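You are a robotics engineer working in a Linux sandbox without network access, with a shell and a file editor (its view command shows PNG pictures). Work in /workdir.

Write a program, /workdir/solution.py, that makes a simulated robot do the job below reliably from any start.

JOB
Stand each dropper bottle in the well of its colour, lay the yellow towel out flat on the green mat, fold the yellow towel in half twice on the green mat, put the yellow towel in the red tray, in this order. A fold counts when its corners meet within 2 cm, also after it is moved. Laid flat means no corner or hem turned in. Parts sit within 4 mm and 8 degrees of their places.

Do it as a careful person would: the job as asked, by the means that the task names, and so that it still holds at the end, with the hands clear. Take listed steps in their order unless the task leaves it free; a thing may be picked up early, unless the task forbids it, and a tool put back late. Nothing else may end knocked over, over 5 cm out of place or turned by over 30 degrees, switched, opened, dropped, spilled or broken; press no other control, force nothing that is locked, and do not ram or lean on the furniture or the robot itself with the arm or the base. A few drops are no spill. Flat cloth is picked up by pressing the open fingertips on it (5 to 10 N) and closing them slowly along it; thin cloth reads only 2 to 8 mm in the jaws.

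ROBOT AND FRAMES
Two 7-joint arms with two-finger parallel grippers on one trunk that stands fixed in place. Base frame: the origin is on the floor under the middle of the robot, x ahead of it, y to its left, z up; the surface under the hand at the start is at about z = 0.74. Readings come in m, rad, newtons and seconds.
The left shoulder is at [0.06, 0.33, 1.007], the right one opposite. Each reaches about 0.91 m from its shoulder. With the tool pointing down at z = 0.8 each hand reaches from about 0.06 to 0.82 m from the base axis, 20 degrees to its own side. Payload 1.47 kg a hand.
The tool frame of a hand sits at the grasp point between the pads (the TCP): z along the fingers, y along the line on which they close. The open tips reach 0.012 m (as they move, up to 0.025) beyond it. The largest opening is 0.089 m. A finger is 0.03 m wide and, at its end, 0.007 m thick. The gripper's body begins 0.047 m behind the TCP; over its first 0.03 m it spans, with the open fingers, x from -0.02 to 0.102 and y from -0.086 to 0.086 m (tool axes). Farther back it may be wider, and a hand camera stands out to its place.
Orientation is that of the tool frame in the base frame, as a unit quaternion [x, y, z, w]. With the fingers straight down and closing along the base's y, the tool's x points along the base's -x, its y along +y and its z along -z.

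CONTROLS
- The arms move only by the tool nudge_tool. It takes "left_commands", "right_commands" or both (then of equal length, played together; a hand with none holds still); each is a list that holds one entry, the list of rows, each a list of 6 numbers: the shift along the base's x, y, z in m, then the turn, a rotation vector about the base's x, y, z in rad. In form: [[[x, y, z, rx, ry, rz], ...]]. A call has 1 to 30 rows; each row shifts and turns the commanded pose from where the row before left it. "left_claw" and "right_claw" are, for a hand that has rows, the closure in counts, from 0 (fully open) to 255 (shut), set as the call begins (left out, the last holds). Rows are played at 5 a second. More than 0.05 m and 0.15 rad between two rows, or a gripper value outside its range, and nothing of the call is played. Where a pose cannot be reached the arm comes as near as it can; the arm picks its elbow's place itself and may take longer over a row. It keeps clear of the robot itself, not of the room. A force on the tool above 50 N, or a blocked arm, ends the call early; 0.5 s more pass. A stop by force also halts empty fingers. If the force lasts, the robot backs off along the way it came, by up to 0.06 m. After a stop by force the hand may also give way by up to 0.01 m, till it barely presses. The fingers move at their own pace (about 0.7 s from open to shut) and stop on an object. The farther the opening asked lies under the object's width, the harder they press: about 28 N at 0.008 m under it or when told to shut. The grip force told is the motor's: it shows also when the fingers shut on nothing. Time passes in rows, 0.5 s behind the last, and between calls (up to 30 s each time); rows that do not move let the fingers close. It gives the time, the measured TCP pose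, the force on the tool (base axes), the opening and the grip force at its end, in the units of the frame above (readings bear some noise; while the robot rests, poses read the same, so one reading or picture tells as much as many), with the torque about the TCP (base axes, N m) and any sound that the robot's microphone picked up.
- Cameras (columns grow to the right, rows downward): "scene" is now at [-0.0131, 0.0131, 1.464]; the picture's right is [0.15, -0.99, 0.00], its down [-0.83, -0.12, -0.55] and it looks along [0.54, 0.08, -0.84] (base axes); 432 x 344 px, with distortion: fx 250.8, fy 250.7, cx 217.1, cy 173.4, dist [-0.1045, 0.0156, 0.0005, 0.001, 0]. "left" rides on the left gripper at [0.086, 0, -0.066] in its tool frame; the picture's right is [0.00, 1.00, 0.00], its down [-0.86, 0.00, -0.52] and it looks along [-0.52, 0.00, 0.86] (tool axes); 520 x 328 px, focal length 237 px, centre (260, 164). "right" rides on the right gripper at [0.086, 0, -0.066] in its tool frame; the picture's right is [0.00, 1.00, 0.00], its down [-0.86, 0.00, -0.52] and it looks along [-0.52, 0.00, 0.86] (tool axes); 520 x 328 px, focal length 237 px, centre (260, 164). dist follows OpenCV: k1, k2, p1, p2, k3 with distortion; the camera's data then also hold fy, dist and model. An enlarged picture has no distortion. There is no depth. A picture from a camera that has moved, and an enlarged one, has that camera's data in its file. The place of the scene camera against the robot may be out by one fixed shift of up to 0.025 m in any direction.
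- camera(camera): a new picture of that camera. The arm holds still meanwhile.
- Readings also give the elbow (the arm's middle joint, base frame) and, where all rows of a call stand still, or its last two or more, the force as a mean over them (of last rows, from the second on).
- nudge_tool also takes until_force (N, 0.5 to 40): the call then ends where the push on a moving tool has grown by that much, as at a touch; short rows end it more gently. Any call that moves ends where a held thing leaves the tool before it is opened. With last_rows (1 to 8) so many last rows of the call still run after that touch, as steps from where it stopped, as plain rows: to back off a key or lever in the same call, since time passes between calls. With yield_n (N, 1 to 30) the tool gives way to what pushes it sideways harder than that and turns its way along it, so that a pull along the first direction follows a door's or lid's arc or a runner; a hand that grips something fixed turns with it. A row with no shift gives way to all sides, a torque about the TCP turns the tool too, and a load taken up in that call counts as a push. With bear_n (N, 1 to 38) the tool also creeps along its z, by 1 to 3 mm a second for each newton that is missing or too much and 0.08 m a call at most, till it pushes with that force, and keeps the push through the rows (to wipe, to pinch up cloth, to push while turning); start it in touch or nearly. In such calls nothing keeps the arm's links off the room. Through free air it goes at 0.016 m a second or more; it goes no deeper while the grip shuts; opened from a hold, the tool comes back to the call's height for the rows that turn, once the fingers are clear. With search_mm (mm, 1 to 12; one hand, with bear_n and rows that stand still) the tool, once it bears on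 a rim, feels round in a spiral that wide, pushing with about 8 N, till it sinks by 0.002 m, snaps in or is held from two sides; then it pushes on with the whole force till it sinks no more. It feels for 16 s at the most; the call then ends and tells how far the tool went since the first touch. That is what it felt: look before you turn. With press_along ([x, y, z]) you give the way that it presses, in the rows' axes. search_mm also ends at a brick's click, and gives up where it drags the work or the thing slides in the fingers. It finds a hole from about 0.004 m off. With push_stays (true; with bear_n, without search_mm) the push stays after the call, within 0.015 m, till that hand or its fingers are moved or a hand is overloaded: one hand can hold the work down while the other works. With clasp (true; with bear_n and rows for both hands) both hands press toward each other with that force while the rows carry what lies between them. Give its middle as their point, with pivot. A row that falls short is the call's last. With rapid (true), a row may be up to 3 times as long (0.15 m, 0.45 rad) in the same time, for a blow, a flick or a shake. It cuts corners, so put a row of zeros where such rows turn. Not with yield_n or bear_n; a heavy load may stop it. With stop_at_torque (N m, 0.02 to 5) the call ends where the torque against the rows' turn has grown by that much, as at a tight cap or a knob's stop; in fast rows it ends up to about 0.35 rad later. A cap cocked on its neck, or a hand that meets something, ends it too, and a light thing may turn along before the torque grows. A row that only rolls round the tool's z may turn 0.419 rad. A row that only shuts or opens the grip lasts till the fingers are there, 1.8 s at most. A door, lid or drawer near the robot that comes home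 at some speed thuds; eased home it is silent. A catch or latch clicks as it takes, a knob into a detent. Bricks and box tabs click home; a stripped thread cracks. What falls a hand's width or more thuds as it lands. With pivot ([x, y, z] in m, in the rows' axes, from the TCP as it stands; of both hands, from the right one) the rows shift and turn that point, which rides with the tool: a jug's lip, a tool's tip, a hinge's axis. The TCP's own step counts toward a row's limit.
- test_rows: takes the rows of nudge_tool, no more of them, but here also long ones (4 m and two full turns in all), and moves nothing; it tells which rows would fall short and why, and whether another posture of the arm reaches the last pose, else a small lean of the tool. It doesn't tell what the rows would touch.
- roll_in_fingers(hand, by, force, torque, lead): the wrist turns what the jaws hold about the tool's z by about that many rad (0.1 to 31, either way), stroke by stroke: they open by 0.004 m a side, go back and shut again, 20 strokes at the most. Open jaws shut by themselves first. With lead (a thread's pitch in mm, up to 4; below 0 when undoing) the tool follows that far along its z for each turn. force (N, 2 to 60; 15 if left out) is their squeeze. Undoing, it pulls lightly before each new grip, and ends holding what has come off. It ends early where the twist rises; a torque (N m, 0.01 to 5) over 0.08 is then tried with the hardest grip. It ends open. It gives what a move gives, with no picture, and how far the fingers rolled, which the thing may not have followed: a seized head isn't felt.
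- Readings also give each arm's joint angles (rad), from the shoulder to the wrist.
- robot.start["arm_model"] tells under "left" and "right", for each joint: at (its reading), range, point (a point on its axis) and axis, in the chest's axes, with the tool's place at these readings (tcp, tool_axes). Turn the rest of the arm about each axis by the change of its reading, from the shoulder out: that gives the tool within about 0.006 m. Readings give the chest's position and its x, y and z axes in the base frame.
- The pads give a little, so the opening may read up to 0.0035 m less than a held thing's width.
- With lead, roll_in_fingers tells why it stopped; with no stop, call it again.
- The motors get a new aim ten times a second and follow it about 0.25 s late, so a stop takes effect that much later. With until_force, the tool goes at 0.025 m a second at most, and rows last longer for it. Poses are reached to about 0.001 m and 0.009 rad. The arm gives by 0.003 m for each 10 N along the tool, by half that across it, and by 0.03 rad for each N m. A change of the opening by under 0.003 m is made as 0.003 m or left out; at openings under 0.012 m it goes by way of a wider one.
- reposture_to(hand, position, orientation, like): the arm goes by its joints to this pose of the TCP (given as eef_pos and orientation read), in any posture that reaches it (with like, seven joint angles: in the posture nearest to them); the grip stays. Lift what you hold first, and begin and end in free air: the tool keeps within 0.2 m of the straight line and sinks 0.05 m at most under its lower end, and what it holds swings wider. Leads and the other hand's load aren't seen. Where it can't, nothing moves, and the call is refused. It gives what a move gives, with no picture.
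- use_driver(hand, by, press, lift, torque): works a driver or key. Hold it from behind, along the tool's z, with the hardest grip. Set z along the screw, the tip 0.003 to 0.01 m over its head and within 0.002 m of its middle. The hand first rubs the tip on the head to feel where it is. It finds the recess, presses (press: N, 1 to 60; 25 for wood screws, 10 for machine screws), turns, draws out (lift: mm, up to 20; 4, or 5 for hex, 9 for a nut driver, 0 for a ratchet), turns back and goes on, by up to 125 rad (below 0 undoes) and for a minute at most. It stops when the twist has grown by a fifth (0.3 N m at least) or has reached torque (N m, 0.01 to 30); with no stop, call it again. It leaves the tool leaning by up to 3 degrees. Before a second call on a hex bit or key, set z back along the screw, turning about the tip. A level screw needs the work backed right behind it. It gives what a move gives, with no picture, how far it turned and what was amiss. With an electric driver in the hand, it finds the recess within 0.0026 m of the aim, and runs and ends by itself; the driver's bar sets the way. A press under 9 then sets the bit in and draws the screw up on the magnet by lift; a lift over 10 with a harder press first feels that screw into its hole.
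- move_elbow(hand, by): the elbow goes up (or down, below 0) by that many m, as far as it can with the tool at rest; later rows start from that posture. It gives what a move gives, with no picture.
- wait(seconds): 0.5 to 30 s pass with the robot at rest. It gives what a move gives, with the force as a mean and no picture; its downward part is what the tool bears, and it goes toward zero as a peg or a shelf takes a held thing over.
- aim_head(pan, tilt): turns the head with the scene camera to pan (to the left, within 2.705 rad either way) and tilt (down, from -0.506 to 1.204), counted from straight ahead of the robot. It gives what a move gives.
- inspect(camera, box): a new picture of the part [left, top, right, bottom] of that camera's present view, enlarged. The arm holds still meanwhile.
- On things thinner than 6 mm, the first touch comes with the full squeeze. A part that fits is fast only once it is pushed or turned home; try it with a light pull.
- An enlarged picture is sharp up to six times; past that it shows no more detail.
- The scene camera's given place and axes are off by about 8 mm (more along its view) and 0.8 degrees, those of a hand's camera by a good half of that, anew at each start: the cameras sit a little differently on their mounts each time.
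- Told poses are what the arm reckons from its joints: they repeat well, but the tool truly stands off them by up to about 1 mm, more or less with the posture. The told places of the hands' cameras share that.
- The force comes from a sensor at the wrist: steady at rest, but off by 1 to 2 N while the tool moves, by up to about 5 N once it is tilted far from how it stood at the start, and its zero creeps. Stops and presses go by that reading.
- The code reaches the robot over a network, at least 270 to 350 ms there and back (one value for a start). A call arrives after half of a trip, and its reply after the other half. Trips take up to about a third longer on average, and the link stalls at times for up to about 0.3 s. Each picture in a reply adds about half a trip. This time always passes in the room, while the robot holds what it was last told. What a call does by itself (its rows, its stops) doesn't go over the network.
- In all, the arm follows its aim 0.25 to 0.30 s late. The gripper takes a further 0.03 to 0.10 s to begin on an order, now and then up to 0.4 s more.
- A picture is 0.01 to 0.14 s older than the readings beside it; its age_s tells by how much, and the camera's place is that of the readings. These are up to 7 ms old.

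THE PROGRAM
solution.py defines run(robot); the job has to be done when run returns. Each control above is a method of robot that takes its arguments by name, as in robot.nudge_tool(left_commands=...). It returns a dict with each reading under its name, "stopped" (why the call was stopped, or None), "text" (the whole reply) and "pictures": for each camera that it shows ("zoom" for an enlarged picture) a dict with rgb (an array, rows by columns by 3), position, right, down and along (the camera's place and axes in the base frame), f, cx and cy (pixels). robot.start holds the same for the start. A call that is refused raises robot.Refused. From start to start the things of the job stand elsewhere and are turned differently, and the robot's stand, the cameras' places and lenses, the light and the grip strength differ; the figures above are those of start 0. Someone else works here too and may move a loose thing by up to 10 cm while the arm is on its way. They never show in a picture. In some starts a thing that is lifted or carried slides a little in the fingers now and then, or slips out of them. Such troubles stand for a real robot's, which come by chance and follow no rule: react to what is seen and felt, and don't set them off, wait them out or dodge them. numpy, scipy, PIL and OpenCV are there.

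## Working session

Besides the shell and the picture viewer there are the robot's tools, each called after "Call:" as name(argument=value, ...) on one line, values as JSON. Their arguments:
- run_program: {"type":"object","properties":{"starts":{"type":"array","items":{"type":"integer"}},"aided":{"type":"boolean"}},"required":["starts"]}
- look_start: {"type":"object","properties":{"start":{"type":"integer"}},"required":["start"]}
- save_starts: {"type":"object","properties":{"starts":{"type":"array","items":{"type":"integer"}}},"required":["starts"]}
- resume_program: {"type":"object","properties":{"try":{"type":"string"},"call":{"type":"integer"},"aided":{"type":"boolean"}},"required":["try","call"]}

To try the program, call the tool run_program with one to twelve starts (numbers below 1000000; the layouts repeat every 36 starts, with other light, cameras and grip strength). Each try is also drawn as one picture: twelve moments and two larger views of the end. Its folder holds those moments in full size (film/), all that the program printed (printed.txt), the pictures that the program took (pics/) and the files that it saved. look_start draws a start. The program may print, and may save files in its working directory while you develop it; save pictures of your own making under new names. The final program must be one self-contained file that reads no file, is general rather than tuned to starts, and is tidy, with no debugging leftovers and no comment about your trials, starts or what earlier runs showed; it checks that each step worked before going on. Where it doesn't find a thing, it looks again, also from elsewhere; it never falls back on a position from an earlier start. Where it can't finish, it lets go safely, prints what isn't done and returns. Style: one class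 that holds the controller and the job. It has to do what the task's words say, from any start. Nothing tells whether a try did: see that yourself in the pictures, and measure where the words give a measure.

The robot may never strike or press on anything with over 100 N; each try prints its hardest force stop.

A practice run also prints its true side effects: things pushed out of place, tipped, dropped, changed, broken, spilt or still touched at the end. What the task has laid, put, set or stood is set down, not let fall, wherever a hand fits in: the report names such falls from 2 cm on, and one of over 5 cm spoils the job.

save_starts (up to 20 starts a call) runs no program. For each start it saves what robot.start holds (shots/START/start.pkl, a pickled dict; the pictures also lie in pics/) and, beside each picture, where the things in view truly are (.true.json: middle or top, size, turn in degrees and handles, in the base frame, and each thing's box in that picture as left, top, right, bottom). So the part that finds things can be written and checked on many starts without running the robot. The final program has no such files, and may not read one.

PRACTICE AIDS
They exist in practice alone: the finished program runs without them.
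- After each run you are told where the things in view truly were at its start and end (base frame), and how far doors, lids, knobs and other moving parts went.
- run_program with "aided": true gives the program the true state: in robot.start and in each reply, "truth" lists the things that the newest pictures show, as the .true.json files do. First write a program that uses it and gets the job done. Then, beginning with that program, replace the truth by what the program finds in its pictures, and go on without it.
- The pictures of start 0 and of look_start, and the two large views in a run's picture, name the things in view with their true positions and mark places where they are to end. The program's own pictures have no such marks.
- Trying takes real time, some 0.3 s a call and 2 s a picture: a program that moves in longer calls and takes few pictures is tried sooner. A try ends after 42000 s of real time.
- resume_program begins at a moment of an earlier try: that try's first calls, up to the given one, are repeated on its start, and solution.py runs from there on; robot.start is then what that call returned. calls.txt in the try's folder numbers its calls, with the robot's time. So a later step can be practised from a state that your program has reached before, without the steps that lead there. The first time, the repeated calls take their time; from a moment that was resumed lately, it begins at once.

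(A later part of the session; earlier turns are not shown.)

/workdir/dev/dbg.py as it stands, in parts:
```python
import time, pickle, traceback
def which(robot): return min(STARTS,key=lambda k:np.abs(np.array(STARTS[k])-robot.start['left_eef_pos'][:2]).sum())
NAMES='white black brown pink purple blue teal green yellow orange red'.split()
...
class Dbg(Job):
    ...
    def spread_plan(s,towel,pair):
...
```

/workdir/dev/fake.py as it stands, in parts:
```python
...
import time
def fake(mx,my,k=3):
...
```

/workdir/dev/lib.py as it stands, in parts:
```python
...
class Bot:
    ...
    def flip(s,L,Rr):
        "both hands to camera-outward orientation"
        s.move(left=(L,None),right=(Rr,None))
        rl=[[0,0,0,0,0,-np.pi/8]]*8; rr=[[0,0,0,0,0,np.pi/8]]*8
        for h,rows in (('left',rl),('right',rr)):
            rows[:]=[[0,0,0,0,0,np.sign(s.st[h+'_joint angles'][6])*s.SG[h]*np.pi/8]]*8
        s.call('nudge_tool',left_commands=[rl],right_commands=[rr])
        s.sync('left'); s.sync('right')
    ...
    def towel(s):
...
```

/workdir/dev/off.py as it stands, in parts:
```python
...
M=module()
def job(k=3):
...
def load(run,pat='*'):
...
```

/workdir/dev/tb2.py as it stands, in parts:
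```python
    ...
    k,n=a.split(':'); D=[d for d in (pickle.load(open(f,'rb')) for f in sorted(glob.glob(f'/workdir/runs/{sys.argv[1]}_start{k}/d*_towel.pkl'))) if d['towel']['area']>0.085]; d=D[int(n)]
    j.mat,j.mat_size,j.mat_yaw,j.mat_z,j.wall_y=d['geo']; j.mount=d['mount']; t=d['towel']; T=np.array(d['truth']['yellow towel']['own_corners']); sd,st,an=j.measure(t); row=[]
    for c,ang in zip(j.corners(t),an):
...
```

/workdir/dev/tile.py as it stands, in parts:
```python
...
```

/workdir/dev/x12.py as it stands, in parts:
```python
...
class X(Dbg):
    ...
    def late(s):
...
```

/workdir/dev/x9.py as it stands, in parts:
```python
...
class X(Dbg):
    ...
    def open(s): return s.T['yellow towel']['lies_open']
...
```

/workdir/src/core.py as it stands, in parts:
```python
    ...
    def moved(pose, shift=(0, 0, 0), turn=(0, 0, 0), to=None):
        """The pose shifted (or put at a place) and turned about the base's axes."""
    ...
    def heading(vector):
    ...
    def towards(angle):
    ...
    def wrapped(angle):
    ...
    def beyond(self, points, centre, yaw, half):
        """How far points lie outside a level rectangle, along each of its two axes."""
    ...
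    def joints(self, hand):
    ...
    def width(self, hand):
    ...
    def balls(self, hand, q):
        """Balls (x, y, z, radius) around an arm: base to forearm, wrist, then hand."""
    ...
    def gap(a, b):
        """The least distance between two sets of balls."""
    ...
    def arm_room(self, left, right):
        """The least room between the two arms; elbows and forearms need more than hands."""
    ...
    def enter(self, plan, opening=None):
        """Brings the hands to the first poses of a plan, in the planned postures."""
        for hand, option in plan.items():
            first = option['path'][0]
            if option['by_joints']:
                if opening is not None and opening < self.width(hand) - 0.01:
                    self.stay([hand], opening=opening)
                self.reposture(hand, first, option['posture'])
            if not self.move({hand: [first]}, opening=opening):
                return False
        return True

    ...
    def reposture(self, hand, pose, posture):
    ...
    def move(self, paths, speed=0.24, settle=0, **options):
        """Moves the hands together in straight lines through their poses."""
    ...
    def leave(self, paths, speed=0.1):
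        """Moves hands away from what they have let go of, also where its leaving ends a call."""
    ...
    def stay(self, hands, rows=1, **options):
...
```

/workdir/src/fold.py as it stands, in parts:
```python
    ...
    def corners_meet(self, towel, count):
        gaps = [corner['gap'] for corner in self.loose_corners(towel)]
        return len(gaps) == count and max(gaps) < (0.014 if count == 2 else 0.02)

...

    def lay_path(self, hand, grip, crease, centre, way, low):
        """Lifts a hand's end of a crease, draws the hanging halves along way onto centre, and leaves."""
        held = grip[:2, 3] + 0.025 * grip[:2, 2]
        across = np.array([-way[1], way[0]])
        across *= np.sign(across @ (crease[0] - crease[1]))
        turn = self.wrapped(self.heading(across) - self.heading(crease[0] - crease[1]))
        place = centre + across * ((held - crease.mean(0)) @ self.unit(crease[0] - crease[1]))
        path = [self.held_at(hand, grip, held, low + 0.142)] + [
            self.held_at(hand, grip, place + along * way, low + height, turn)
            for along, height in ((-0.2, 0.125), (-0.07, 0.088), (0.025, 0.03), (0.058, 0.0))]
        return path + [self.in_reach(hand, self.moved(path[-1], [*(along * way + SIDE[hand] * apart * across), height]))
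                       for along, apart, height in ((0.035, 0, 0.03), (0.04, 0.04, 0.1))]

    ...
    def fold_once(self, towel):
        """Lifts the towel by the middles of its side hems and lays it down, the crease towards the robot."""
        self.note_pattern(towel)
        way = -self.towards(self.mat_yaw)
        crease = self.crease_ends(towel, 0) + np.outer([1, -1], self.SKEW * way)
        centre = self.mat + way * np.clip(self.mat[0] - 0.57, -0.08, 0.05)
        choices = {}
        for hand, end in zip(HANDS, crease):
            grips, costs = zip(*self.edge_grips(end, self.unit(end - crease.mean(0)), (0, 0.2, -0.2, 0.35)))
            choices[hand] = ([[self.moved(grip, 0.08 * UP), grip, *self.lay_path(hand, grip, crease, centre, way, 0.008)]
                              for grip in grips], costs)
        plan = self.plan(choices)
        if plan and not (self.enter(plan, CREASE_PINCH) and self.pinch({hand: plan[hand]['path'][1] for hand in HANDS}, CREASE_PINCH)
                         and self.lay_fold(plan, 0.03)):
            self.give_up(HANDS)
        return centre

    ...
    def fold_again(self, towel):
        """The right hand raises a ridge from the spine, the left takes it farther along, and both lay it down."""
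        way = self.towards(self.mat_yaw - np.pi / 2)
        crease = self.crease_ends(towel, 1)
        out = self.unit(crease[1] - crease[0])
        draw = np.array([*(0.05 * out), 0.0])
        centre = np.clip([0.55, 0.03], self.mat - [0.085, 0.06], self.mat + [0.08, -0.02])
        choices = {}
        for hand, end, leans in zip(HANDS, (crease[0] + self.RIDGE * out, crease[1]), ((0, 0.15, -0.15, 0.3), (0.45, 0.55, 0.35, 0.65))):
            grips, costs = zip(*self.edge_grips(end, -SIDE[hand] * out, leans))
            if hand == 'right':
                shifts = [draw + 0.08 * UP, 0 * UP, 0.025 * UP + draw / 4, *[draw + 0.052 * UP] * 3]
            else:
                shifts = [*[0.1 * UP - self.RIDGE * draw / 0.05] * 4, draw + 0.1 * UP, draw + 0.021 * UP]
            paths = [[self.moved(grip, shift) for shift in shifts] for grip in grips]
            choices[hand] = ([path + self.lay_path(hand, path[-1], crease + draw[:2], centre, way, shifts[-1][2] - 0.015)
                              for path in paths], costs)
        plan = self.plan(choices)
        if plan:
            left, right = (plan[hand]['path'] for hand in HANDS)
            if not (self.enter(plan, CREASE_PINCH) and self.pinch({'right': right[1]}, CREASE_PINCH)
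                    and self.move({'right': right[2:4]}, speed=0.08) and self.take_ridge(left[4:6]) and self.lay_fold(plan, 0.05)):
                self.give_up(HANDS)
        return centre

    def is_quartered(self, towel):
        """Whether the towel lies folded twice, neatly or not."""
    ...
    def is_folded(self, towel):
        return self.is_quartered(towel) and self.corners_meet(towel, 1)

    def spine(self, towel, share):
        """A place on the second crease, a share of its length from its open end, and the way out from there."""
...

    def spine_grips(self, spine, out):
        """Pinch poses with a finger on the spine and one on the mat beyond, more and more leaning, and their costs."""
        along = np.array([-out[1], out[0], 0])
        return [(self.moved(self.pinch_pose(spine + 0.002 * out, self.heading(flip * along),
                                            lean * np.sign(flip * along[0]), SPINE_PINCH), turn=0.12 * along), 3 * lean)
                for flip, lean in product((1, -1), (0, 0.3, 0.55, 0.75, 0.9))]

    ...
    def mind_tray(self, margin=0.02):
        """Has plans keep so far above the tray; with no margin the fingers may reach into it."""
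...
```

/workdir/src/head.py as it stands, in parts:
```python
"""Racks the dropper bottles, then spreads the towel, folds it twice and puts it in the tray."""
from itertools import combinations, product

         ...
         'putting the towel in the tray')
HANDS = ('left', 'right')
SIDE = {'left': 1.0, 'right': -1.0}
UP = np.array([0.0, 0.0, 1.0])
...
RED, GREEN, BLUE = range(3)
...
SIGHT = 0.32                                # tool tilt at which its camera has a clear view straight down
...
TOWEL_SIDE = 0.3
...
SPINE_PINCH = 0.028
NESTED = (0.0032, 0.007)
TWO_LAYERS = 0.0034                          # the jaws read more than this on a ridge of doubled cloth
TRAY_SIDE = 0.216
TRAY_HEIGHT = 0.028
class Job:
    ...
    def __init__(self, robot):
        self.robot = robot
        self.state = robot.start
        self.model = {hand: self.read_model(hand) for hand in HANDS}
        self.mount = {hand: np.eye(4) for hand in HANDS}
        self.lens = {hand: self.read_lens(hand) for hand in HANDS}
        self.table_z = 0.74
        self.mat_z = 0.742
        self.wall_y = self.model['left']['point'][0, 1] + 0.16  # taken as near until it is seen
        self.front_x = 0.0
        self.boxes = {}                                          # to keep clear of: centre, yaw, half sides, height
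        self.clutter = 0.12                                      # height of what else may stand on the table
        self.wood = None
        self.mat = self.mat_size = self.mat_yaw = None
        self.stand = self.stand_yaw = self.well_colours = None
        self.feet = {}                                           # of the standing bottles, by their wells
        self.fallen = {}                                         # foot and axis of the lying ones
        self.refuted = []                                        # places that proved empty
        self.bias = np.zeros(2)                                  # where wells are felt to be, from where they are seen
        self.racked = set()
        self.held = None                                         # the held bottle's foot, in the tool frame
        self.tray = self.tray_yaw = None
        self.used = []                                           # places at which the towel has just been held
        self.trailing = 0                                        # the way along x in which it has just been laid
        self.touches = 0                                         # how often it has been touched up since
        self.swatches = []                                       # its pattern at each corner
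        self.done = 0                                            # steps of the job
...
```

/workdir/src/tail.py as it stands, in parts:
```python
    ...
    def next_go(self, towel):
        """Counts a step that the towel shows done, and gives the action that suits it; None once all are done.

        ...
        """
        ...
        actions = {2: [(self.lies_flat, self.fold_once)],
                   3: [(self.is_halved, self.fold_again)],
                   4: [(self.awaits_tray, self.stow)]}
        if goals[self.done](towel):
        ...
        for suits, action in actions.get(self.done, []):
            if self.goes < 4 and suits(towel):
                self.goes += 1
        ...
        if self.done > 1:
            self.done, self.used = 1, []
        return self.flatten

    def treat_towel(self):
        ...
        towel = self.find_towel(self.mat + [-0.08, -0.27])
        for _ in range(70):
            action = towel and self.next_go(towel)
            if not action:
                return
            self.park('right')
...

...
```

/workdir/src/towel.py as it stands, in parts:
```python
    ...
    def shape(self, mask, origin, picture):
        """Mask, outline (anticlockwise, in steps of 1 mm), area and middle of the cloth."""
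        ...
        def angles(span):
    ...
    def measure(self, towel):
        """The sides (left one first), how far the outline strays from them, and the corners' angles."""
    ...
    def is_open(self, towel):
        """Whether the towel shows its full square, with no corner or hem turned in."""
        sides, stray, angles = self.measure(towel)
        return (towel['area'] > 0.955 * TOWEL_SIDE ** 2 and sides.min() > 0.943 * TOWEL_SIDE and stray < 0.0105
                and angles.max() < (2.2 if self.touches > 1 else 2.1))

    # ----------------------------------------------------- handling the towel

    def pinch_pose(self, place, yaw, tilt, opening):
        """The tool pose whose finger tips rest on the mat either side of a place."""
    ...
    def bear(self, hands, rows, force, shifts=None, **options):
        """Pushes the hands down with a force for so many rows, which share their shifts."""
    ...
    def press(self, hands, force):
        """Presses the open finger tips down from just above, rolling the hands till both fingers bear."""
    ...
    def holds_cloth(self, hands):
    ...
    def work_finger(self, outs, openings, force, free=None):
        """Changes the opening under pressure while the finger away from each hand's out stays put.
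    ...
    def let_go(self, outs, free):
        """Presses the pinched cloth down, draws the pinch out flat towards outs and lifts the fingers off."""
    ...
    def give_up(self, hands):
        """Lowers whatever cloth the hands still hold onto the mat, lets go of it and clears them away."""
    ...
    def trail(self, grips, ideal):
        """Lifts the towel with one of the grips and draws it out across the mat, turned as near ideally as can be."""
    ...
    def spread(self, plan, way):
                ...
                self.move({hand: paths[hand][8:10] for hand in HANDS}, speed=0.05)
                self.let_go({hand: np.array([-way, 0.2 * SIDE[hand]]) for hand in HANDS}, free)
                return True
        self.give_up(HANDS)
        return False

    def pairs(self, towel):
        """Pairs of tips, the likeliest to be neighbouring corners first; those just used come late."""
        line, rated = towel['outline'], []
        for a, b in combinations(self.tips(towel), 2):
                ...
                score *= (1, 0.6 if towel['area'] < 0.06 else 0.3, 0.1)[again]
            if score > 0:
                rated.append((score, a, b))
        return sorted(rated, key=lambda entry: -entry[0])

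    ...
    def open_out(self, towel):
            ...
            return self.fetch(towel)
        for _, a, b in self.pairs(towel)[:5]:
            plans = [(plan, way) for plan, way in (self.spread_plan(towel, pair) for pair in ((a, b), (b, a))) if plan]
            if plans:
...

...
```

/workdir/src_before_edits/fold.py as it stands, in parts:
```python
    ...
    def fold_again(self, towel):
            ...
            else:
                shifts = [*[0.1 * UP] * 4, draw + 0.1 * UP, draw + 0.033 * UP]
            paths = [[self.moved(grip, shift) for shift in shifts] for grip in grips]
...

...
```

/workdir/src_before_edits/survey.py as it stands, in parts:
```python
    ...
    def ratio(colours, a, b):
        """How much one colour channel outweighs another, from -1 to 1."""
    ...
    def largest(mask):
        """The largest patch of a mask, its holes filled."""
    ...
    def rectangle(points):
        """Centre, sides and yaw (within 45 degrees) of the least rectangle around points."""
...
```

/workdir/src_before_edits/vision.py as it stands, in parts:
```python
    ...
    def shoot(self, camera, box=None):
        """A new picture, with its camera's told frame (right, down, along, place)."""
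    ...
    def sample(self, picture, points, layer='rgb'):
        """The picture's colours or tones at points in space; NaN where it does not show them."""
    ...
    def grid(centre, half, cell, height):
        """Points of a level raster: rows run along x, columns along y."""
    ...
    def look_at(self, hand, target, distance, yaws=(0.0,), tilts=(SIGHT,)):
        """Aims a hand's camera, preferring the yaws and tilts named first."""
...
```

```bash
cd /workdir/dev && cat > tb3.py <<'EOF'
"rectified views of quartered towels"
from off import *
j=job(3); ims=[]
for a in sys.argv[2:]:
    for d in (pickle.load(open(f,'rb')) for f in sorted(glob.glob(f'/workdir/runs/{sys.argv[1]}_start{a}/d*_towel.pkl'))):
        T=np.array(d['truth']['yellow towel']['own_corners']); t=d['towel']
        if np.linalg.norm(T[:,None]-T,axis=2).max()>0.04: continue
        j.mat,j.mat_size,j.mat_yaw,j.mat_z,j.wall_y=d['geo']; j.mount=d['mount']
        pts=j.grid(t['middle'],0.125,0.001,j.mat_z+0.006); im=np.nan_to_num(j.sample(t['picture'],pts))[::-1,::-1,::-1].astype(np.uint8).copy(); N=im.shape[0]
        P=lambda p:(int(round(N-1-(p[1]-pts[0,0,1])/0.001)),int(round(N-1-(p[0]-pts[0,0,0])/0.001)))
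        for c in T: cv2.circle(im,P(c),2,(0,0,255),1)
        cv2.putText(im,f"{a}/{d['n']} top{d['truth']['yellow towel']['top_z']}",(2,12),0,0.42,(255,255,255),1); ims.append(im[:250,:250])
while len(ims)%5: ims.append(ims[0]*0)
cv2.imwrite('v.png',np.vstack([np.hstack(ims[i:i+5]) for i in range(0,len(ims),5)]))
EOF
python3 tb3.py 040 1 30 5 7 19; grep "^(2\(2[2-9]\|3[01]\|4[1-8]\)," ../runs/040_start1/joints.txt | python3 -c "
import sys
for l in sys.stdin:
    n,c,o,k=eval(l,{'np':__import__('numpy')}); print(n,o['right_eef_pos'],o['right_width'],o['right_ft_force'],o['right_ft_torque'],k.get('right_commands'))"; grep -h "tray " ../runs/040_start5/log.txt; python3 - <<'EOF'
from off import *
j=job(0)
for l in open('../runs/040_start0/joints.txt'):
    n,c,o,k=eval(l)
    if n in (123,125,126,127,128,130,131,133): print(n,round(j.arm_room(*[j.balls(h,np.array(o[h+'_joint angles'])[None]) for h in M.HANDS]),3),round(float(j.gap(*[j.balls(h,np.array(o[h+'_joint angles'])[None]) for h in M.HANDS])[0]),3),end='; ')
EOF
```

```text
223 [0.7348, -0.3071, 1.0509] 0.0276 [0.8, 0.1, -0.2] [-0.01, 0.11, -0.01] (1, [0.0, 0.0, 0.0, 0.0, 0.0, 0.0])
224 [0.5118, -0.091, 0.8496] 0.0276 [1.4, 0.3, -0.2] [-0.03, 0.19, 0.01] None
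225 [0.5118, -0.0894, 0.85] 0.0276 [1.2, -0.3, -0.4] [0.06, 0.15, 0.04] (1, [0.0, 0.001, 0.0, 0.001, -0.002, -0.004])
226 [0.512, -0.0904, 0.7917] 0.0276 [1.1, 0.1, 0.4] [-0.01, 0.18, 0.01] (4, [0.0, -0.001, -0.058, -0.001, -0.0, 0.004])
227 [0.5124, -0.0911, 0.7723] 0.0281 [-2.0, -0.8, 8.2] [-0.01, 0.32, 0.02] (9, [0.0, 0.0, 0.0, 0.0, 0.0, 0.0])
228 [0.5132, -0.089, 0.7721] 0.0205 [-0.8, -3.1, 7.7] [-0.02, 0.21, 0.05] (1, [0.0, 0.004, 0.0, 0.0, 0.0, 0.0])
229 [0.5138, -0.0845, 0.7724] 0.0124 [-0.4, -2.9, 8.5] [0.05, 0.29, 0.06] (1, [0.0, 0.004, 0.0, 0.0, 0.0, 0.0])
230 [0.5139, -0.0837, 0.7725] 0.0048 [-1.6, -2.8, 11.2] [0.09, 0.28, 0.07] (2, [0.0, 0.0, 0.0, 0.0, 0.0, 0.0])
231 [0.5101, -0.1011, 0.801] 0.0016 [0.9, 0.1, 0.4] [0.0, 0.14, 0.01] (3, [-0.002, -0.019, 0.032, -0.005, 0.006, -0.004])
242 [0.5083, -0.1139, 0.85] 0.0281 [0.8, -0.4, 0.6] [0.06, 0.14, 0.03] (8, [-0.227, 0.192, -0.2, 0.114, 0.022, 0.018])
243 [0.508, -0.1128, 0.7912] 0.0281 [0.6, 0.1, 0.2] [-0.01, 0.09, 0.01] (4, [-0.0, 0.0, -0.058, 0.002, -0.004, 0.006])
244 [0.5083, -0.1136, 0.7724] 0.0283 [-3.8, -3.1, 11.2] [-0.11, 0.31, -0.01] (9, [0.0, 0.0, 0.0, 0.0, 0.0, 0.0])
245 [0.5092, -0.1119, 0.7721] 0.0212 [-1.0, -5.7, 9.0] [-0.14, 0.3, 0.05] (1, [-0.0, 0.004, 0.0, 0.0, 0.0, 0.0])
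246 [0.5096, -0.1054, 0.7718] 0.0129 [-0.2, -2.4, 6.5] [0.05, 0.2, 0.05] (1, [-0.0, 0.005, 0.0, 0.0, 0.0, 0.0])
247 [0.5094, -0.105, 0.7718] 0.0055 [-0.2, -3.5, 9.9] [0.1, 0.25, 0.07] (2, [0.0, 0.0, 0.0, 0.0, 0.0, 0.0])
248 [0.5064, -0.1247, 0.799] 0.0 [0.1, -0.6, 0.4] [0.1, 0.05, 0.03] (3, [-0.001, -0.02, 0.033, -0.007, 0.007, -0.001])
[36 t=66 r=197] tray True [0.581, -0.315] [0.58, -0.315, 0.744]
[39 t=69 r=207] seen area 0.0167 at [-0.093, -0.306] [189, 71, 166, 92] stray 24.6 blunt 3.00 | open 0.2 top 0.79 gaps [71, 76, 91, 103, 118, 131]
[56 t=120 r=712] seen area 0.0216 at [-0.027, -0.036] [159, 136, 83, 213] stray 20.1 blunt 2.94 | open 0.24 top 0.781 gaps [30, 72, 80, 128, 149, 205]
[86 t=178 r=1217] seen area 0.0278 at [-0.058, -0.015] [188, 120, 149, 259] stray 26.6 blunt 2.20 | open 0.32 top 0.779 gaps [87, 135, 159, 170, 256, 279]
[120 t=247 r=1793] seen area 0.0560 at [0.058, -0.013] [251, 195, 283, 203] stray 11.9 blunt 2.02 | open 0.64 top 0.762 gaps [140, 147, 249, 289, 289, 319]
[149 t=311 r=2430] seen area 0.0601 at [0.007, -0.007] [290, 216, 257, 203] stray 11.8 blunt 2.06 | open 0.68 top 0.765 gaps [146, 150, 272, 291, 313, 323]
[182 t=377 r=3141] seen area 0.0534 at [0.069, 0.003] [273, 205, 243, 205] stray 24.0 blunt 2.06 | open 0.61 top 0.777 gaps [141, 153, 242, 276, 286, 308]
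[218 t=447 r=3899] seen area 0.0781 at [0.067, -0.024] [285, 262, 274, 294] stray 35.4 blunt 1.80 | open 0.88 top 0.77 gaps [262, 277, 288, 295, 391, 402]
[232 t=474 r=4060] seen area 0.0874 at [0.025, -0.025] [295, 290, 292, 296] stray 10.9 blunt 1.78 | open 0.99 top 0.756 gaps [288, 288, 293, 298, 408, 417]
[244 t=497 r=4187] seen area 0.0872 at [-0.018, -0.01] [292, 293, 293, 293] stray 8.0 blunt 1.79 OPEN FLAT | open 0.98 top 0.754 gaps [289, 291, 293, 294, 410, 416]
[263 t=543 r=4525] seen area 0.0443 at [0.083, 0.003] [145, 297, 143, 300] stray 4.7 blunt 1.97 est [3, 3] | open 0.52 top 0.757 gaps [12, 12, 294, 294, 299, 299]
[295 t=611 r=5057] seen area 0.0226 at [0.081, -0.047] [147, 143, 150, 147] stray 5.1 blunt 2.03 est [12] | open 0.25 top 0.763 gaps [10, 11, 12, 19, 26, 28]
[298 t=620 r=5076] tray True [0.581, -0.315] [0.58, -0.315, 0.744]
[311 t=652 r=5390] tray True [0.58, -0.377] [0.579, -0.377, 0.744]
[314 t=654 r=5401] seen area 0.0227 at [0.166, -0.339] [156, 147, 145, 147] stray 3.8 blunt 1.79 est [9] | open 0.24 top 0.798 gaps [5, 9, 10, 14, 16, 16]
123 0.008 0.021; 125 0.007 0.02; 126 0.007 0.019; 127 0.006 0.018; 128 0.006 0.017; 130 0.007 0.019; 131 0.007 0.02; 133 0.023 0.037; 
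```

View /workdir/dev/v.png

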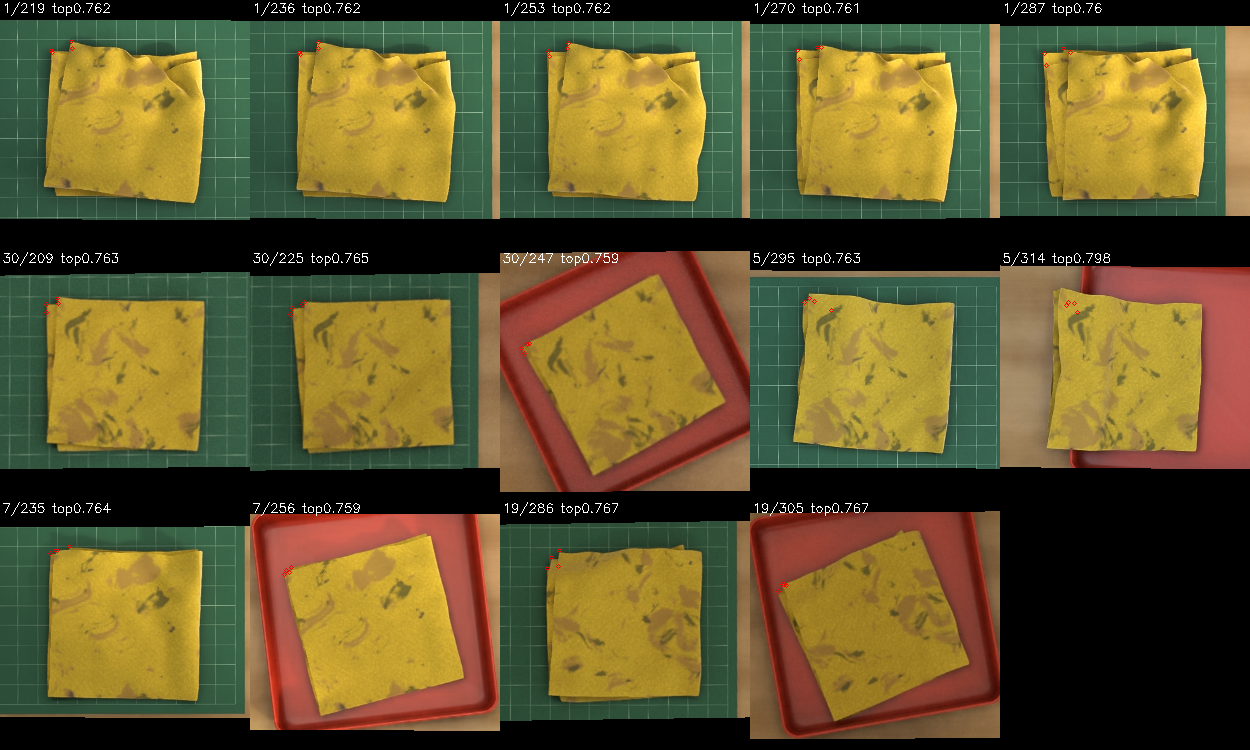

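```bash
cd /workdir/dev && grep -l "leant\|leans" ../runs/0{28,29,37,40}_start*/log.txt; python3 - <<'EOF'
from fake import *
import re
j=job(0); R=[]
for f in sorted(glob.glob('../runs/0[34][70]_start*/joints.txt')):
    lean={int(x) for x in re.findall(r'\((\d+) nudge_tool\).*leant',open(f.replace('joints','log')).read())}
    for l in open(f):
        n,c,o,k=eval(l)
        if 'bear_n' in k and 'left_commands' in k and 'right_commands' in k:
            R.append((j.arm_room(*[j.balls(h,np.array(o[h+'_joint angles'])[None]) for h in M.HANDS]),np.linalg.norm(np.subtract(o['left_eef_pos'],o['right_eef_pos'])),n in lean))
R=np.array(R); print(len(R),np.histogram(R[:,0],[-1,.004,.008,.012,.016,.02,.03,1])[0]); print(R[R[:,2]>0]); print(np.round(R[R[:,0]<0.016][::6],3).tolist())
for k,ns in ((0,(141,174,205)),(17,(None,))):
  for d in load(f'040_start{k}','towel')[1:]:
    if ns[0] and not 0.045<d['towel']['area']<0.06: continue
    j=fake(*d['geo'][0],k); j.mat,j.mat_size,j.mat_yaw,j.mat_z,j.wall_y=d['geo']; j.mount=d['mount']; j.clutter=.03; t=d['towel']; C=np.array(d['truth']['yellow towel']['own_corners'])[:,:2]
    j.boxes['stand']=(np.array([*(j.mat+[.12,.275]),.74]),0.,M.STAND_HALF,M.STAND_HEIGHT); j.tray,j.tray_yaw=d['tray']; j.mind_tray()
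    nm=lambda t:'abcd'[np.linalg.norm(C-t['place'],axis=1).argmin()]+str(round(1000*float(np.linalg.norm(C-t['place'],axis=1).min())))
    print(k,d['n'],round(t['area'],3),[(nm(a),nm(b),round(s,2),np.round(a['place']-b['place'],2).tolist(),any(j.spread_plan(t,p)[0] for p in ((a,b),(b,a)))) for s,a,b in j.pairs(t)[:2]])
EOF
```

```text
../runs/029_start25/log.txt
../runs/029_start27/log.txt
../runs/037_start41/log.txt
../runs/040_start0/log.txt
2295 [  18   36   38   43   99  230 1831]
[[0.0057 0.1679 1.    ]
 [0.0062 0.1689 1.    ]
 [0.0065 0.1734 1.    ]
 [0.0072 0.1712 1.    ]]
[[0.015, 0.225, 0.0], [0.015, 0.226, 0.0], [0.003, 0.089, 0.0], [0.011, 0.133, 0.0], [0.014, 0.147, 0.0], [0.003, 0.123, 0.0], [0.009, 0.14, 0.0], [0.016, 0.165, 0.0], [0.011, 0.122, 0.0], [0.009, 0.107, 0.0], [0.014, 0.09, 0.0], [0.012, 0.099, 0.0], [0.007, 0.164, 0.0], [0.012, 0.118, 0.0], [0.007, 0.089, 0.0], [0.01, 0.199, 0.0], [0.007, 0.169, 0.0], [0.007, 0.171, 1.0], [-0.002, 0.119, 0.0], [0.004, 0.133, 0.0], [0.011, 0.158, 0.0], [0.009, 0.102, 0.0], [0.006, 0.118, 0.0]]
0 105 0.046 [('a99', 'b2', np.float64(0.76), [-0.04, -0.18], True), ('b2', 'c1', np.float64(0.6), [0.25, -0.04], True)]
0 141 0.057 [('d84', 'c1', np.float64(0.74), [-0.03, -0.2], True), ('b2', 'c1', np.float64(0.58), [0.28, -0.05], True)]
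0 173 0.052 [('b1', 'c1', np.float64(0.79), [0.25, 0.0], True), ('d84', 'a84', np.float64(0.7), [-0.25, -0.02], True)]
0 203 0.052 [('d91', 'a85', np.float64(0.66), [-0.25, -0.03], True), ('d91', 'c2', np.float64(0.62), [0.04, -0.19], True)]
0 234 0.049 [('a87', 'b1', np.float64(0.68), [-0.0, -0.2], True), ('b1', 'c1', np.float64(0.56), [0.23, -0.02], True)]
0 266 0.059 [('b2', 'c1', np.float64(0.62), [0.29, -0.05], True), ('d81', 'c1', np.float64(0.31), [-0.02, -0.2], True)]
17 73 0.02 [('b3', 'c74', np.float64(0.15), [0.02, -0.1], True), ('d38', 'b3', np.float64(0.12), [-0.11, -0.06], False)]
17 108 0.017 [('a2', 'b3', np.float64(0.27), [-0.07, -0.06], False), ('a2', 'c66', np.float64(0.15), [-0.04, -0.22], True)]
17 140 0.021 [('a2', 'c41', np.float64(0.27), [-0.04, -0.24], True), ('a43', 'c41', np.float64(0.17), [-0.08, -0.24], True)]
17 170 0.021 [('a4', 'c3', np.float64(0.11), [-0.04, -0.2], True), ('a4', 'c44', np.float64(0.09), [-0.02, -0.24], False)]
17 191 0.021 [('a3', 'c2', np.float64(0.09), [-0.04, -0.21], True), ('a63', 'c2', np.float64(0.09), [-0.08, -0.26], True)]
17 229 0.034 [('d1', 'c2', np.float64(0.51), [-0.12, -0.24], True), ('d1', 'a11', np.float64(0.22), [-0.15, 0.07], True)]
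```

```bash
cd /workdir && grep -h -B1 "leant" runs/029_start25/log.txt runs/029_start27/log.txt runs/037_start41/log.txt | cut -c1-140 | head -12; cp -r src dev/src_040; python3 - <<'EOF'
import re
def edit(p,*pairs):
    s=open(p).read()
    for a,b in pairs:
        assert s.count(a)==1,(p,a,s.count(a)); s=s.replace(a,b)
    open(p,'w').write(s)
edit('src/core.py',("""                self.reposture(hand, first, option['posture'])
            if not""","""                if not self.reposture(hand, first, option['posture']) and len(plan) > 1:
                    return False
            if not"""))
edit('src/head.py',("from itertools import","import time\nfrom itertools import"),
("HANDS = ('left', 'right')\n","TIME_LIMIT = 38000                           # s after which no further go at the towel is begun\nHANDS = ('left', 'right')\n"),
("NESTED = (0.0032, 0.007)\n","SPINE_SPOTS = ((0.6, 0.0), (0.7, 0.003), (0.5, 0.001), (0.8, 0.005))  # share of its length, and inset, go by go\nNESTED = (0.0032, 0.007)                     # what the jaws read on a ridge whose layers lie snug\n"),
("TWO_LAYERS = 0.0034                          # the jaws read more than this on a ridge of doubled cloth\n","ALL_LAYERS = 0.0027                          # they read more than this if they hold the spine's inner layer too\n"),
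("        self.robot = robot\n","        self.robot = robot\n        self.deadline = time.monotonic() + TIME_LIMIT\n"),
("        self.swatches = []  ","        self.widest = 0.0                                        # the most area that spreading has brought\n        self.stale = 0                                           # spreads since\n        self.evened = False                                      # whether its quarters have been evened out\n        self.swatches = []  "))
edit('src/towel.py',
("""        sides, stray, angles = self.measure(towel)
        return (towel['area'] > 0.955 * TOWEL_SIDE ** 2 and sides.min() > 0.943 * TOWEL_SIDE and stray < 0.0105
                and angles.max() < (2.2 if self.touches > 1 else 2.1))
""","""        sides, stray, angles = self.measure(towel)
        if self.touches > 1 and angles.max() > 2.1:  # a tip that droops looks blunt, however the towel is slid
            return towel['area'] > 0.967 * TOWEL_SIDE ** 2 and sides.min() > 0.28 and stray < 0.0125 and angles.max() < 2.5
        return towel['area'] > 0.955 * TOWEL_SIDE ** 2 and sides.min() > 0.283 and stray < 0.011 and angles.max() <= 2.1
"""),
("""                self.let_go({hand: np.array([-way, 0.2 * SIDE[hand]]) for hand in HANDS}, free)
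                return True
""","""                if apart > 0.2:
                    self.let_go({hand: np.array([-way, 0.2 * SIDE[hand]]) for hand in HANDS}, free)
                else:
                    self.give_up(HANDS)
                return True
"""),
("""            if score > 0:
                rated""","""            if self.stale > 1:
                score *= 0.3 + abs(a['place'][0] - b['place'][0]) / apart
            if score > 0:
                rated"""),
('''        """Pairs of tips, the likeliest to be neighbouring corners first; those just used come late."""
''','''        """Pairs of tips, the likeliest to be neighbouring corners first.

        Those just used come late, and so do those across the mat once spreading has stopped gaining.
        """
'''),
("""        for _, a, b in self.pairs(towel)[:5]:
""","""        gained = towel['area'] > self.widest + 0.003
        self.widest, self.stale = (towel['area'], 0) if gained else (self.widest, self.stale + 1)
        for _, a, b in self.pairs(towel)[:5 if self.stale < 4 else 0]:
"""),
("""        self.used = []
        if not any(self.trail(""","""        self.used, self.widest = [], 0.0
        if not any(self.trail("""))
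edit('src/fold.py',
("return len(gaps) == count and max(gaps) < (0.014 if count == 2 else 0.02)","return len(gaps) == count and max(gaps) < (0.014 if count == 2 else 0.017)"),
(" + np.outer([1, -1], self.SKEW * way)",""),
("def lay_path(self, hand, grip, crease, centre, way, low):","def lay_path(self, hand, grip, crease, centre, way, run, low):"),
('draws the hanging halves along way onto centre, and leaves."""','draws the hanging halves a run along way onto centre, and leaves."""'),
("((-0.2, 0.125), (-0.07, 0.088)","((-run, 0.125), (-0.07, 0.088)"),
("centre, way, 0.008)]","centre, way, 0.2, 0.008)]"),
("np.clip([0.55, 0.03], self.mat - [0.085, 0.06], self.mat + [0.08, -0.02])","np.clip([0.55, 0.065], self.mat - [0.085, 0.025], self.mat + [0.08, 0.015])"),
("""        choices = {}
        for hand, end, leans in zip(HANDS, (crease[0] + self.RIDGE * out, crease[1]), ((0""","""        choices, self.evened = {}, False
        for hand, end, leans in zip(HANDS, crease, ((0"""),
("[*[0.1 * UP - self.RIDGE * draw / 0.05] * 4,","[*[0.1 * UP] * 4,"),
("centre, way, shifts[-1][2] - 0.015)","centre, way, 0.165, shifts[-1][2] - 0.015)"),
("return self.is_quartered(towel) and self.corners_meet(towel, 1)\n\n    def spine(","return self.evened and self.is_quartered(towel) and self.corners_meet(towel, 1)\n\n    def spine("))
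s=open('src/fold.py').read()
a=s.index("    def spine_grips(")
s=s[:a]+'''    def spine_grips(self, towel):
        """Pinch poses with a finger on the spine and one on the mat beyond, their costs, and the way out.

        Each go at a step tries another spot, as the inner layer's crease may lie farther in.
        """
        share, inset = SPINE_SPOTS[self.goes % len(SPINE_SPOTS)]
        spine, out = self.spine(towel, share)
        along = np.array([-out[1], out[0], 0])
        aims = list(product((1, -1), (0, 0.3, 0.55, 0.75, 0.9)))
        grips = [self.pinch_pose(spine + (0.002 - inset) * out, self.heading(flip * along), lean * np.sign(flip * along[0]),
                                 SPINE_PINCH) for flip, lean in aims]
        return [self.moved(grip, turn=0.12 * along) for grip in grips], [3 * lean for _, lean in aims], out

    def take_spine(self, plan, out):
        """Sweeps the spine against the finger that pins it and lifts it; lets go unless all its layers come along."""
        path = plan['right']['path']
        if not (self.enter(plan, SPINE_PINCH) and self.move({'right': [self.moved(path[1], 0.022 * UP)]}, 0.15, 2)):
            return False
        self.press(plan, 10)
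        self.work_finger({'right': out}, (0.02, 0.012), 10)
        self.bear(plan, 2, 10, opening=0)
        if self.move({'right': path[2:3]}, speed=0.08) and self.width('right') > ALL_LAYERS:
            return True
        self.release_spine()
        return False

    def release_spine(self):
        self.stay(['right'], 2, opening=SPINE_PINCH)
        self.leave({'right': [self.moved(self.pose('right'), 0.07 * UP)]})

    def set_spine_down(self, pose):
        self.move({'right': [pose]}, speed=0.05, until_force=4)
        self.release_spine()

    def even_out(self, towel):
        """Lifts the folded towel's spine and draws it a little way over the mat, which pulls all its layers straight."""
        grips, costs, out = self.spine_grips(towel)
        room = -self.beyond(self.spine(towel, 0.5)[0], self.mat, self.mat_yaw, self.mat_size / 2)[1]
        run = np.clip(room - 0.015, 0.02, 0.06)
        course = ((0, 0.08), (0, 0), (0.008, 0.035), (0, 0.065), (run - 0.02, 0.05), (run, 0.014), (run, 0.09))
        plan = self.plan({'right': ([[self.moved(grip, [*(along * out), height]) for along, height in course]
                                     for grip in grips], costs)})
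        if plan and self.take_spine(plan, out):
            self.evened = self.move({'right': plan['right']['path'][3:5]}, speed=0.12)
            self.set_spine_down(plan['right']['path'][5])
        return towel['middle']

    # --------------------------------------------------------------- the tray

    def red_patch(self, centre, half):
        """The points around a place, at the height of the tray's rim, where the right hand's camera sees red."""
        points = self.grid(centre, half, 0.002, self.table_z + TRAY_HEIGHT)
        colours = self.sample(self.shoot('right'), points)
        red = (self.ratio(colours, RED, GREEN) > 0.27) & (np.abs(self.ratio(colours, GREEN, BLUE)) < 0.25)
        return points[self.largest(ndimage.binary_opening(red, iterations=1))]

    def find_tray(self):
        centres = [] if self.tray is None else [self.tray]
        for centre in centres + list(self.mat + np.array([(0.2, -0.3), (-0.05, -0.4), (0.3, -0.05)])):
            if self.look_at('right', [*centre, self.table_z], 0.4, (0, -0.4, 0.4), (SIGHT, 0.55, 0.8, 1.0)):
                red = self.red_patch(centre, 0.35)
                if len(red) and np.abs(self.rectangle(red)[1] - TRAY_SIDE).max() < 0.035:
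                    self.tray, _, self.tray_yaw = self.rectangle(red)
                    self.mind_tray()
                    return True
        return False

    def follow_tray(self):
        """How far the tray must have been moved, going by the part of it that shows past the hand."""
        red, axes = self.red_patch(self.tray, 0.26), self.towards(self.tray_yaw + np.array([0, np.pi / 2]))
        if len(red) < 500:
            return np.zeros(3)
        low, high = np.percentile((red[:, :2] - self.tray) @ axes, (0.2, 99.8), axis=0)
        shift = axes @ (np.maximum(high - TRAY_SIDE / 2, 0) + np.minimum(low + TRAY_SIDE / 2, 0))
        shift *= np.linalg.norm(shift) > 0.012
        self.tray = self.tray + shift
        return np.r_[shift, 0]

    def mind_tray(self, margin=0.02):
        """Has plans keep so far above the tray; with no margin the fingers may reach into it."""
        if self.tray is not None:
            self.boxes['tray'] = (self.tray, self.tray_yaw, TRAY_SIDE / 2, TRAY_HEIGHT + margin)

    def in_tray(self, places, margin=0.0):
        return self.tray is not None and (self.beyond(places, *self.boxes['tray'][:3]) < margin).all()

    def stow_plan(self, towel):
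        """Plans to pinch the spine and to draw the towel in over the tray's rim; also gives the way out from the spine."""
        grips, grip_costs, out = self.spine_grips(towel)
        middle = self.spine(towel, 0.5)[0]
        paths, costs = [], []
        for (grip, cost), quarter, skew in product(zip(grips, grip_costs), range(4), (0, 0.25, -0.25)):
            way = self.towards(self.tray_yaw + quarter * np.pi / 2 + skew)
            turn = self.wrapped(self.heading(way) - self.heading(out))
            if abs(turn) < 1.7:
                offset = Rotation.from_rotvec(turn * UP).apply(grip[:3, 3] - [*middle, 0])
                paths.append([self.moved(grip, 0.08 * UP), grip, self.moved(grip, [*(0.008 * out), 0.035])] + [
                    self.moved(grip, offset, turn * UP, to=[*(self.tray + run * way), height])
                    for run, height in ((-0.145, 0.055), (-0.045, 0.06), (0.03, 0.05), (0.06, 0.014), (0.06, 0.09))])
                costs.append(cost + 6 * abs(skew) + 0.7 * abs(turn))
        self.mind_tray(0.0)
        plan = self.plan({'right': (paths, costs)})
        self.mind_tray()
        return plan, out

    def stow(self, towel):
        """Takes the folded towel into the tray by its spine, watching the tray on the way."""
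        plan, out = self.stow_plan(towel) if self.find_tray() else (None, None)
        if not (plan and self.take_spine(plan, out)):
            return towel['middle']
        path, shift = plan['right']['path'], np.zeros(3)
        for pose in path[3:6]:
            if not (self.move({'right': [self.moved(pose, shift)]}, speed=0.12) and self.holds_cloth(plan)):
                self.release_spine()
                return self.pose('right')[:2, 3]
            shift += self.follow_tray()
        self.set_spine_down(self.moved(path[6], shift))
        self.find_tray()
        return self.tray

    def awaits_tray(self, towel):
        return self.is_quartered(towel) and not self.in_tray(towel['middle'])

    def is_stowed(self, towel):
        return self.is_quartered(towel) and self.in_tray(towel['outline'], -0.003) and self.corners_meet(towel, 1)
'''
open('src/fold.py','w').write(s)
edit('src/tail.py',
("3: [(self.is_halved, self.fold_again)],","3: [(self.is_halved, self.fold_again), (self.is_quartered, self.even_out)],"),
("if self.goes < 4 and","if self.goes < 6 and"),
("self.done, self.used = 1, []","self.done, self.used, self.widest = 1, [], 0.0"),
("""        for _ in range(70):
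            action = towel and self.next_go(towel)
            if not action:
""","""        while towel:
            action = self.next_go(towel)
            if not action or time.monotonic() > self.deadline:
"""))
EOF
sed -n '/def towards/,/def tip_reach/p' src/core.py; sed -n '/def grid/,/^$/p;/def sample/,/^$/p' src/vision.py
```

```text
   (167 nudge_tool) stopped in row 3 (left hand): the held thing left the tool; the commanded pose is now the measured one
   (171 nudge_tool) the left forearm leant on something, up to 59 N / stopped in row 8 (left hand): the arm was blocked (forearm on somethin
--
[68 t=141 r=1069] SPREAD b1 d2 apart 0.198 way -1.0
   (74 nudge_tool) the right forearm leant on something, up to 30 N
   (75 nudge_tool) the right forearm leant on something, up to 40 N
   (76 nudge_tool) the left forearm leant on something, up to 36 N
   (77 nudge_tool) the left forearm leant on something, up to 30 N
   (78 nudge_tool) the right forearm leant on something, up to 20 N
[78 t=173 r=1276]   pinch True calls 6 {'l': 0.0065, 'r': 0.0076}
   (79 nudge_tool) the right forearm leant on something, up to 20 N
--
    def towards(angle):
        return np.array([np.cos(angle), np.sin(angle)])

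    @staticmethod
    def wrapped(angle):
        return (angle + np.pi) % (2 * np.pi) - np.pi

    def beyond(self, points, centre, yaw, half):
        """How far points lie outside a level rectangle, along each of its two axes."""
        axes = np.array([self.towards(yaw), self.towards(yaw + np.pi / 2)])
        return np.abs((points[..., :2] - centre[:2]) @ axes.T) - half

    @staticmethod
    def tip_reach(opening):
    def sample(self, picture, points, layer='rgb'):
        """The picture's colours or tones at points in space; NaN where it does not show them."""
        image = np.asarray(picture[layer], np.float32)
        pixels = self.project(picture, points).astype(np.float32)
        grid = pixels.reshape(-1, pixels.shape[-2], 2)
        values = cv2.remap(image, grid[..., 0], grid[..., 1], cv2.INTER_LINEAR,
                           borderMode=cv2.BORDER_CONSTANT, borderValue=(np.nan,) * 4)
        return values.reshape(pixels.shape[:-1] + image.shape[2:])

    def grid(centre, half, cell, height):
        """Points of a level raster: rows run along x, columns along y."""
        half = np.broadcast_to(half, 2)
        x, y = (centre[k] + np.arange(-half[k], half[k], cell) for k in (0, 1))
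        return np.stack([*np.meshgrid(x, y, indexing='ij'), np.full((len(x), len(y)), height)], -1)
```

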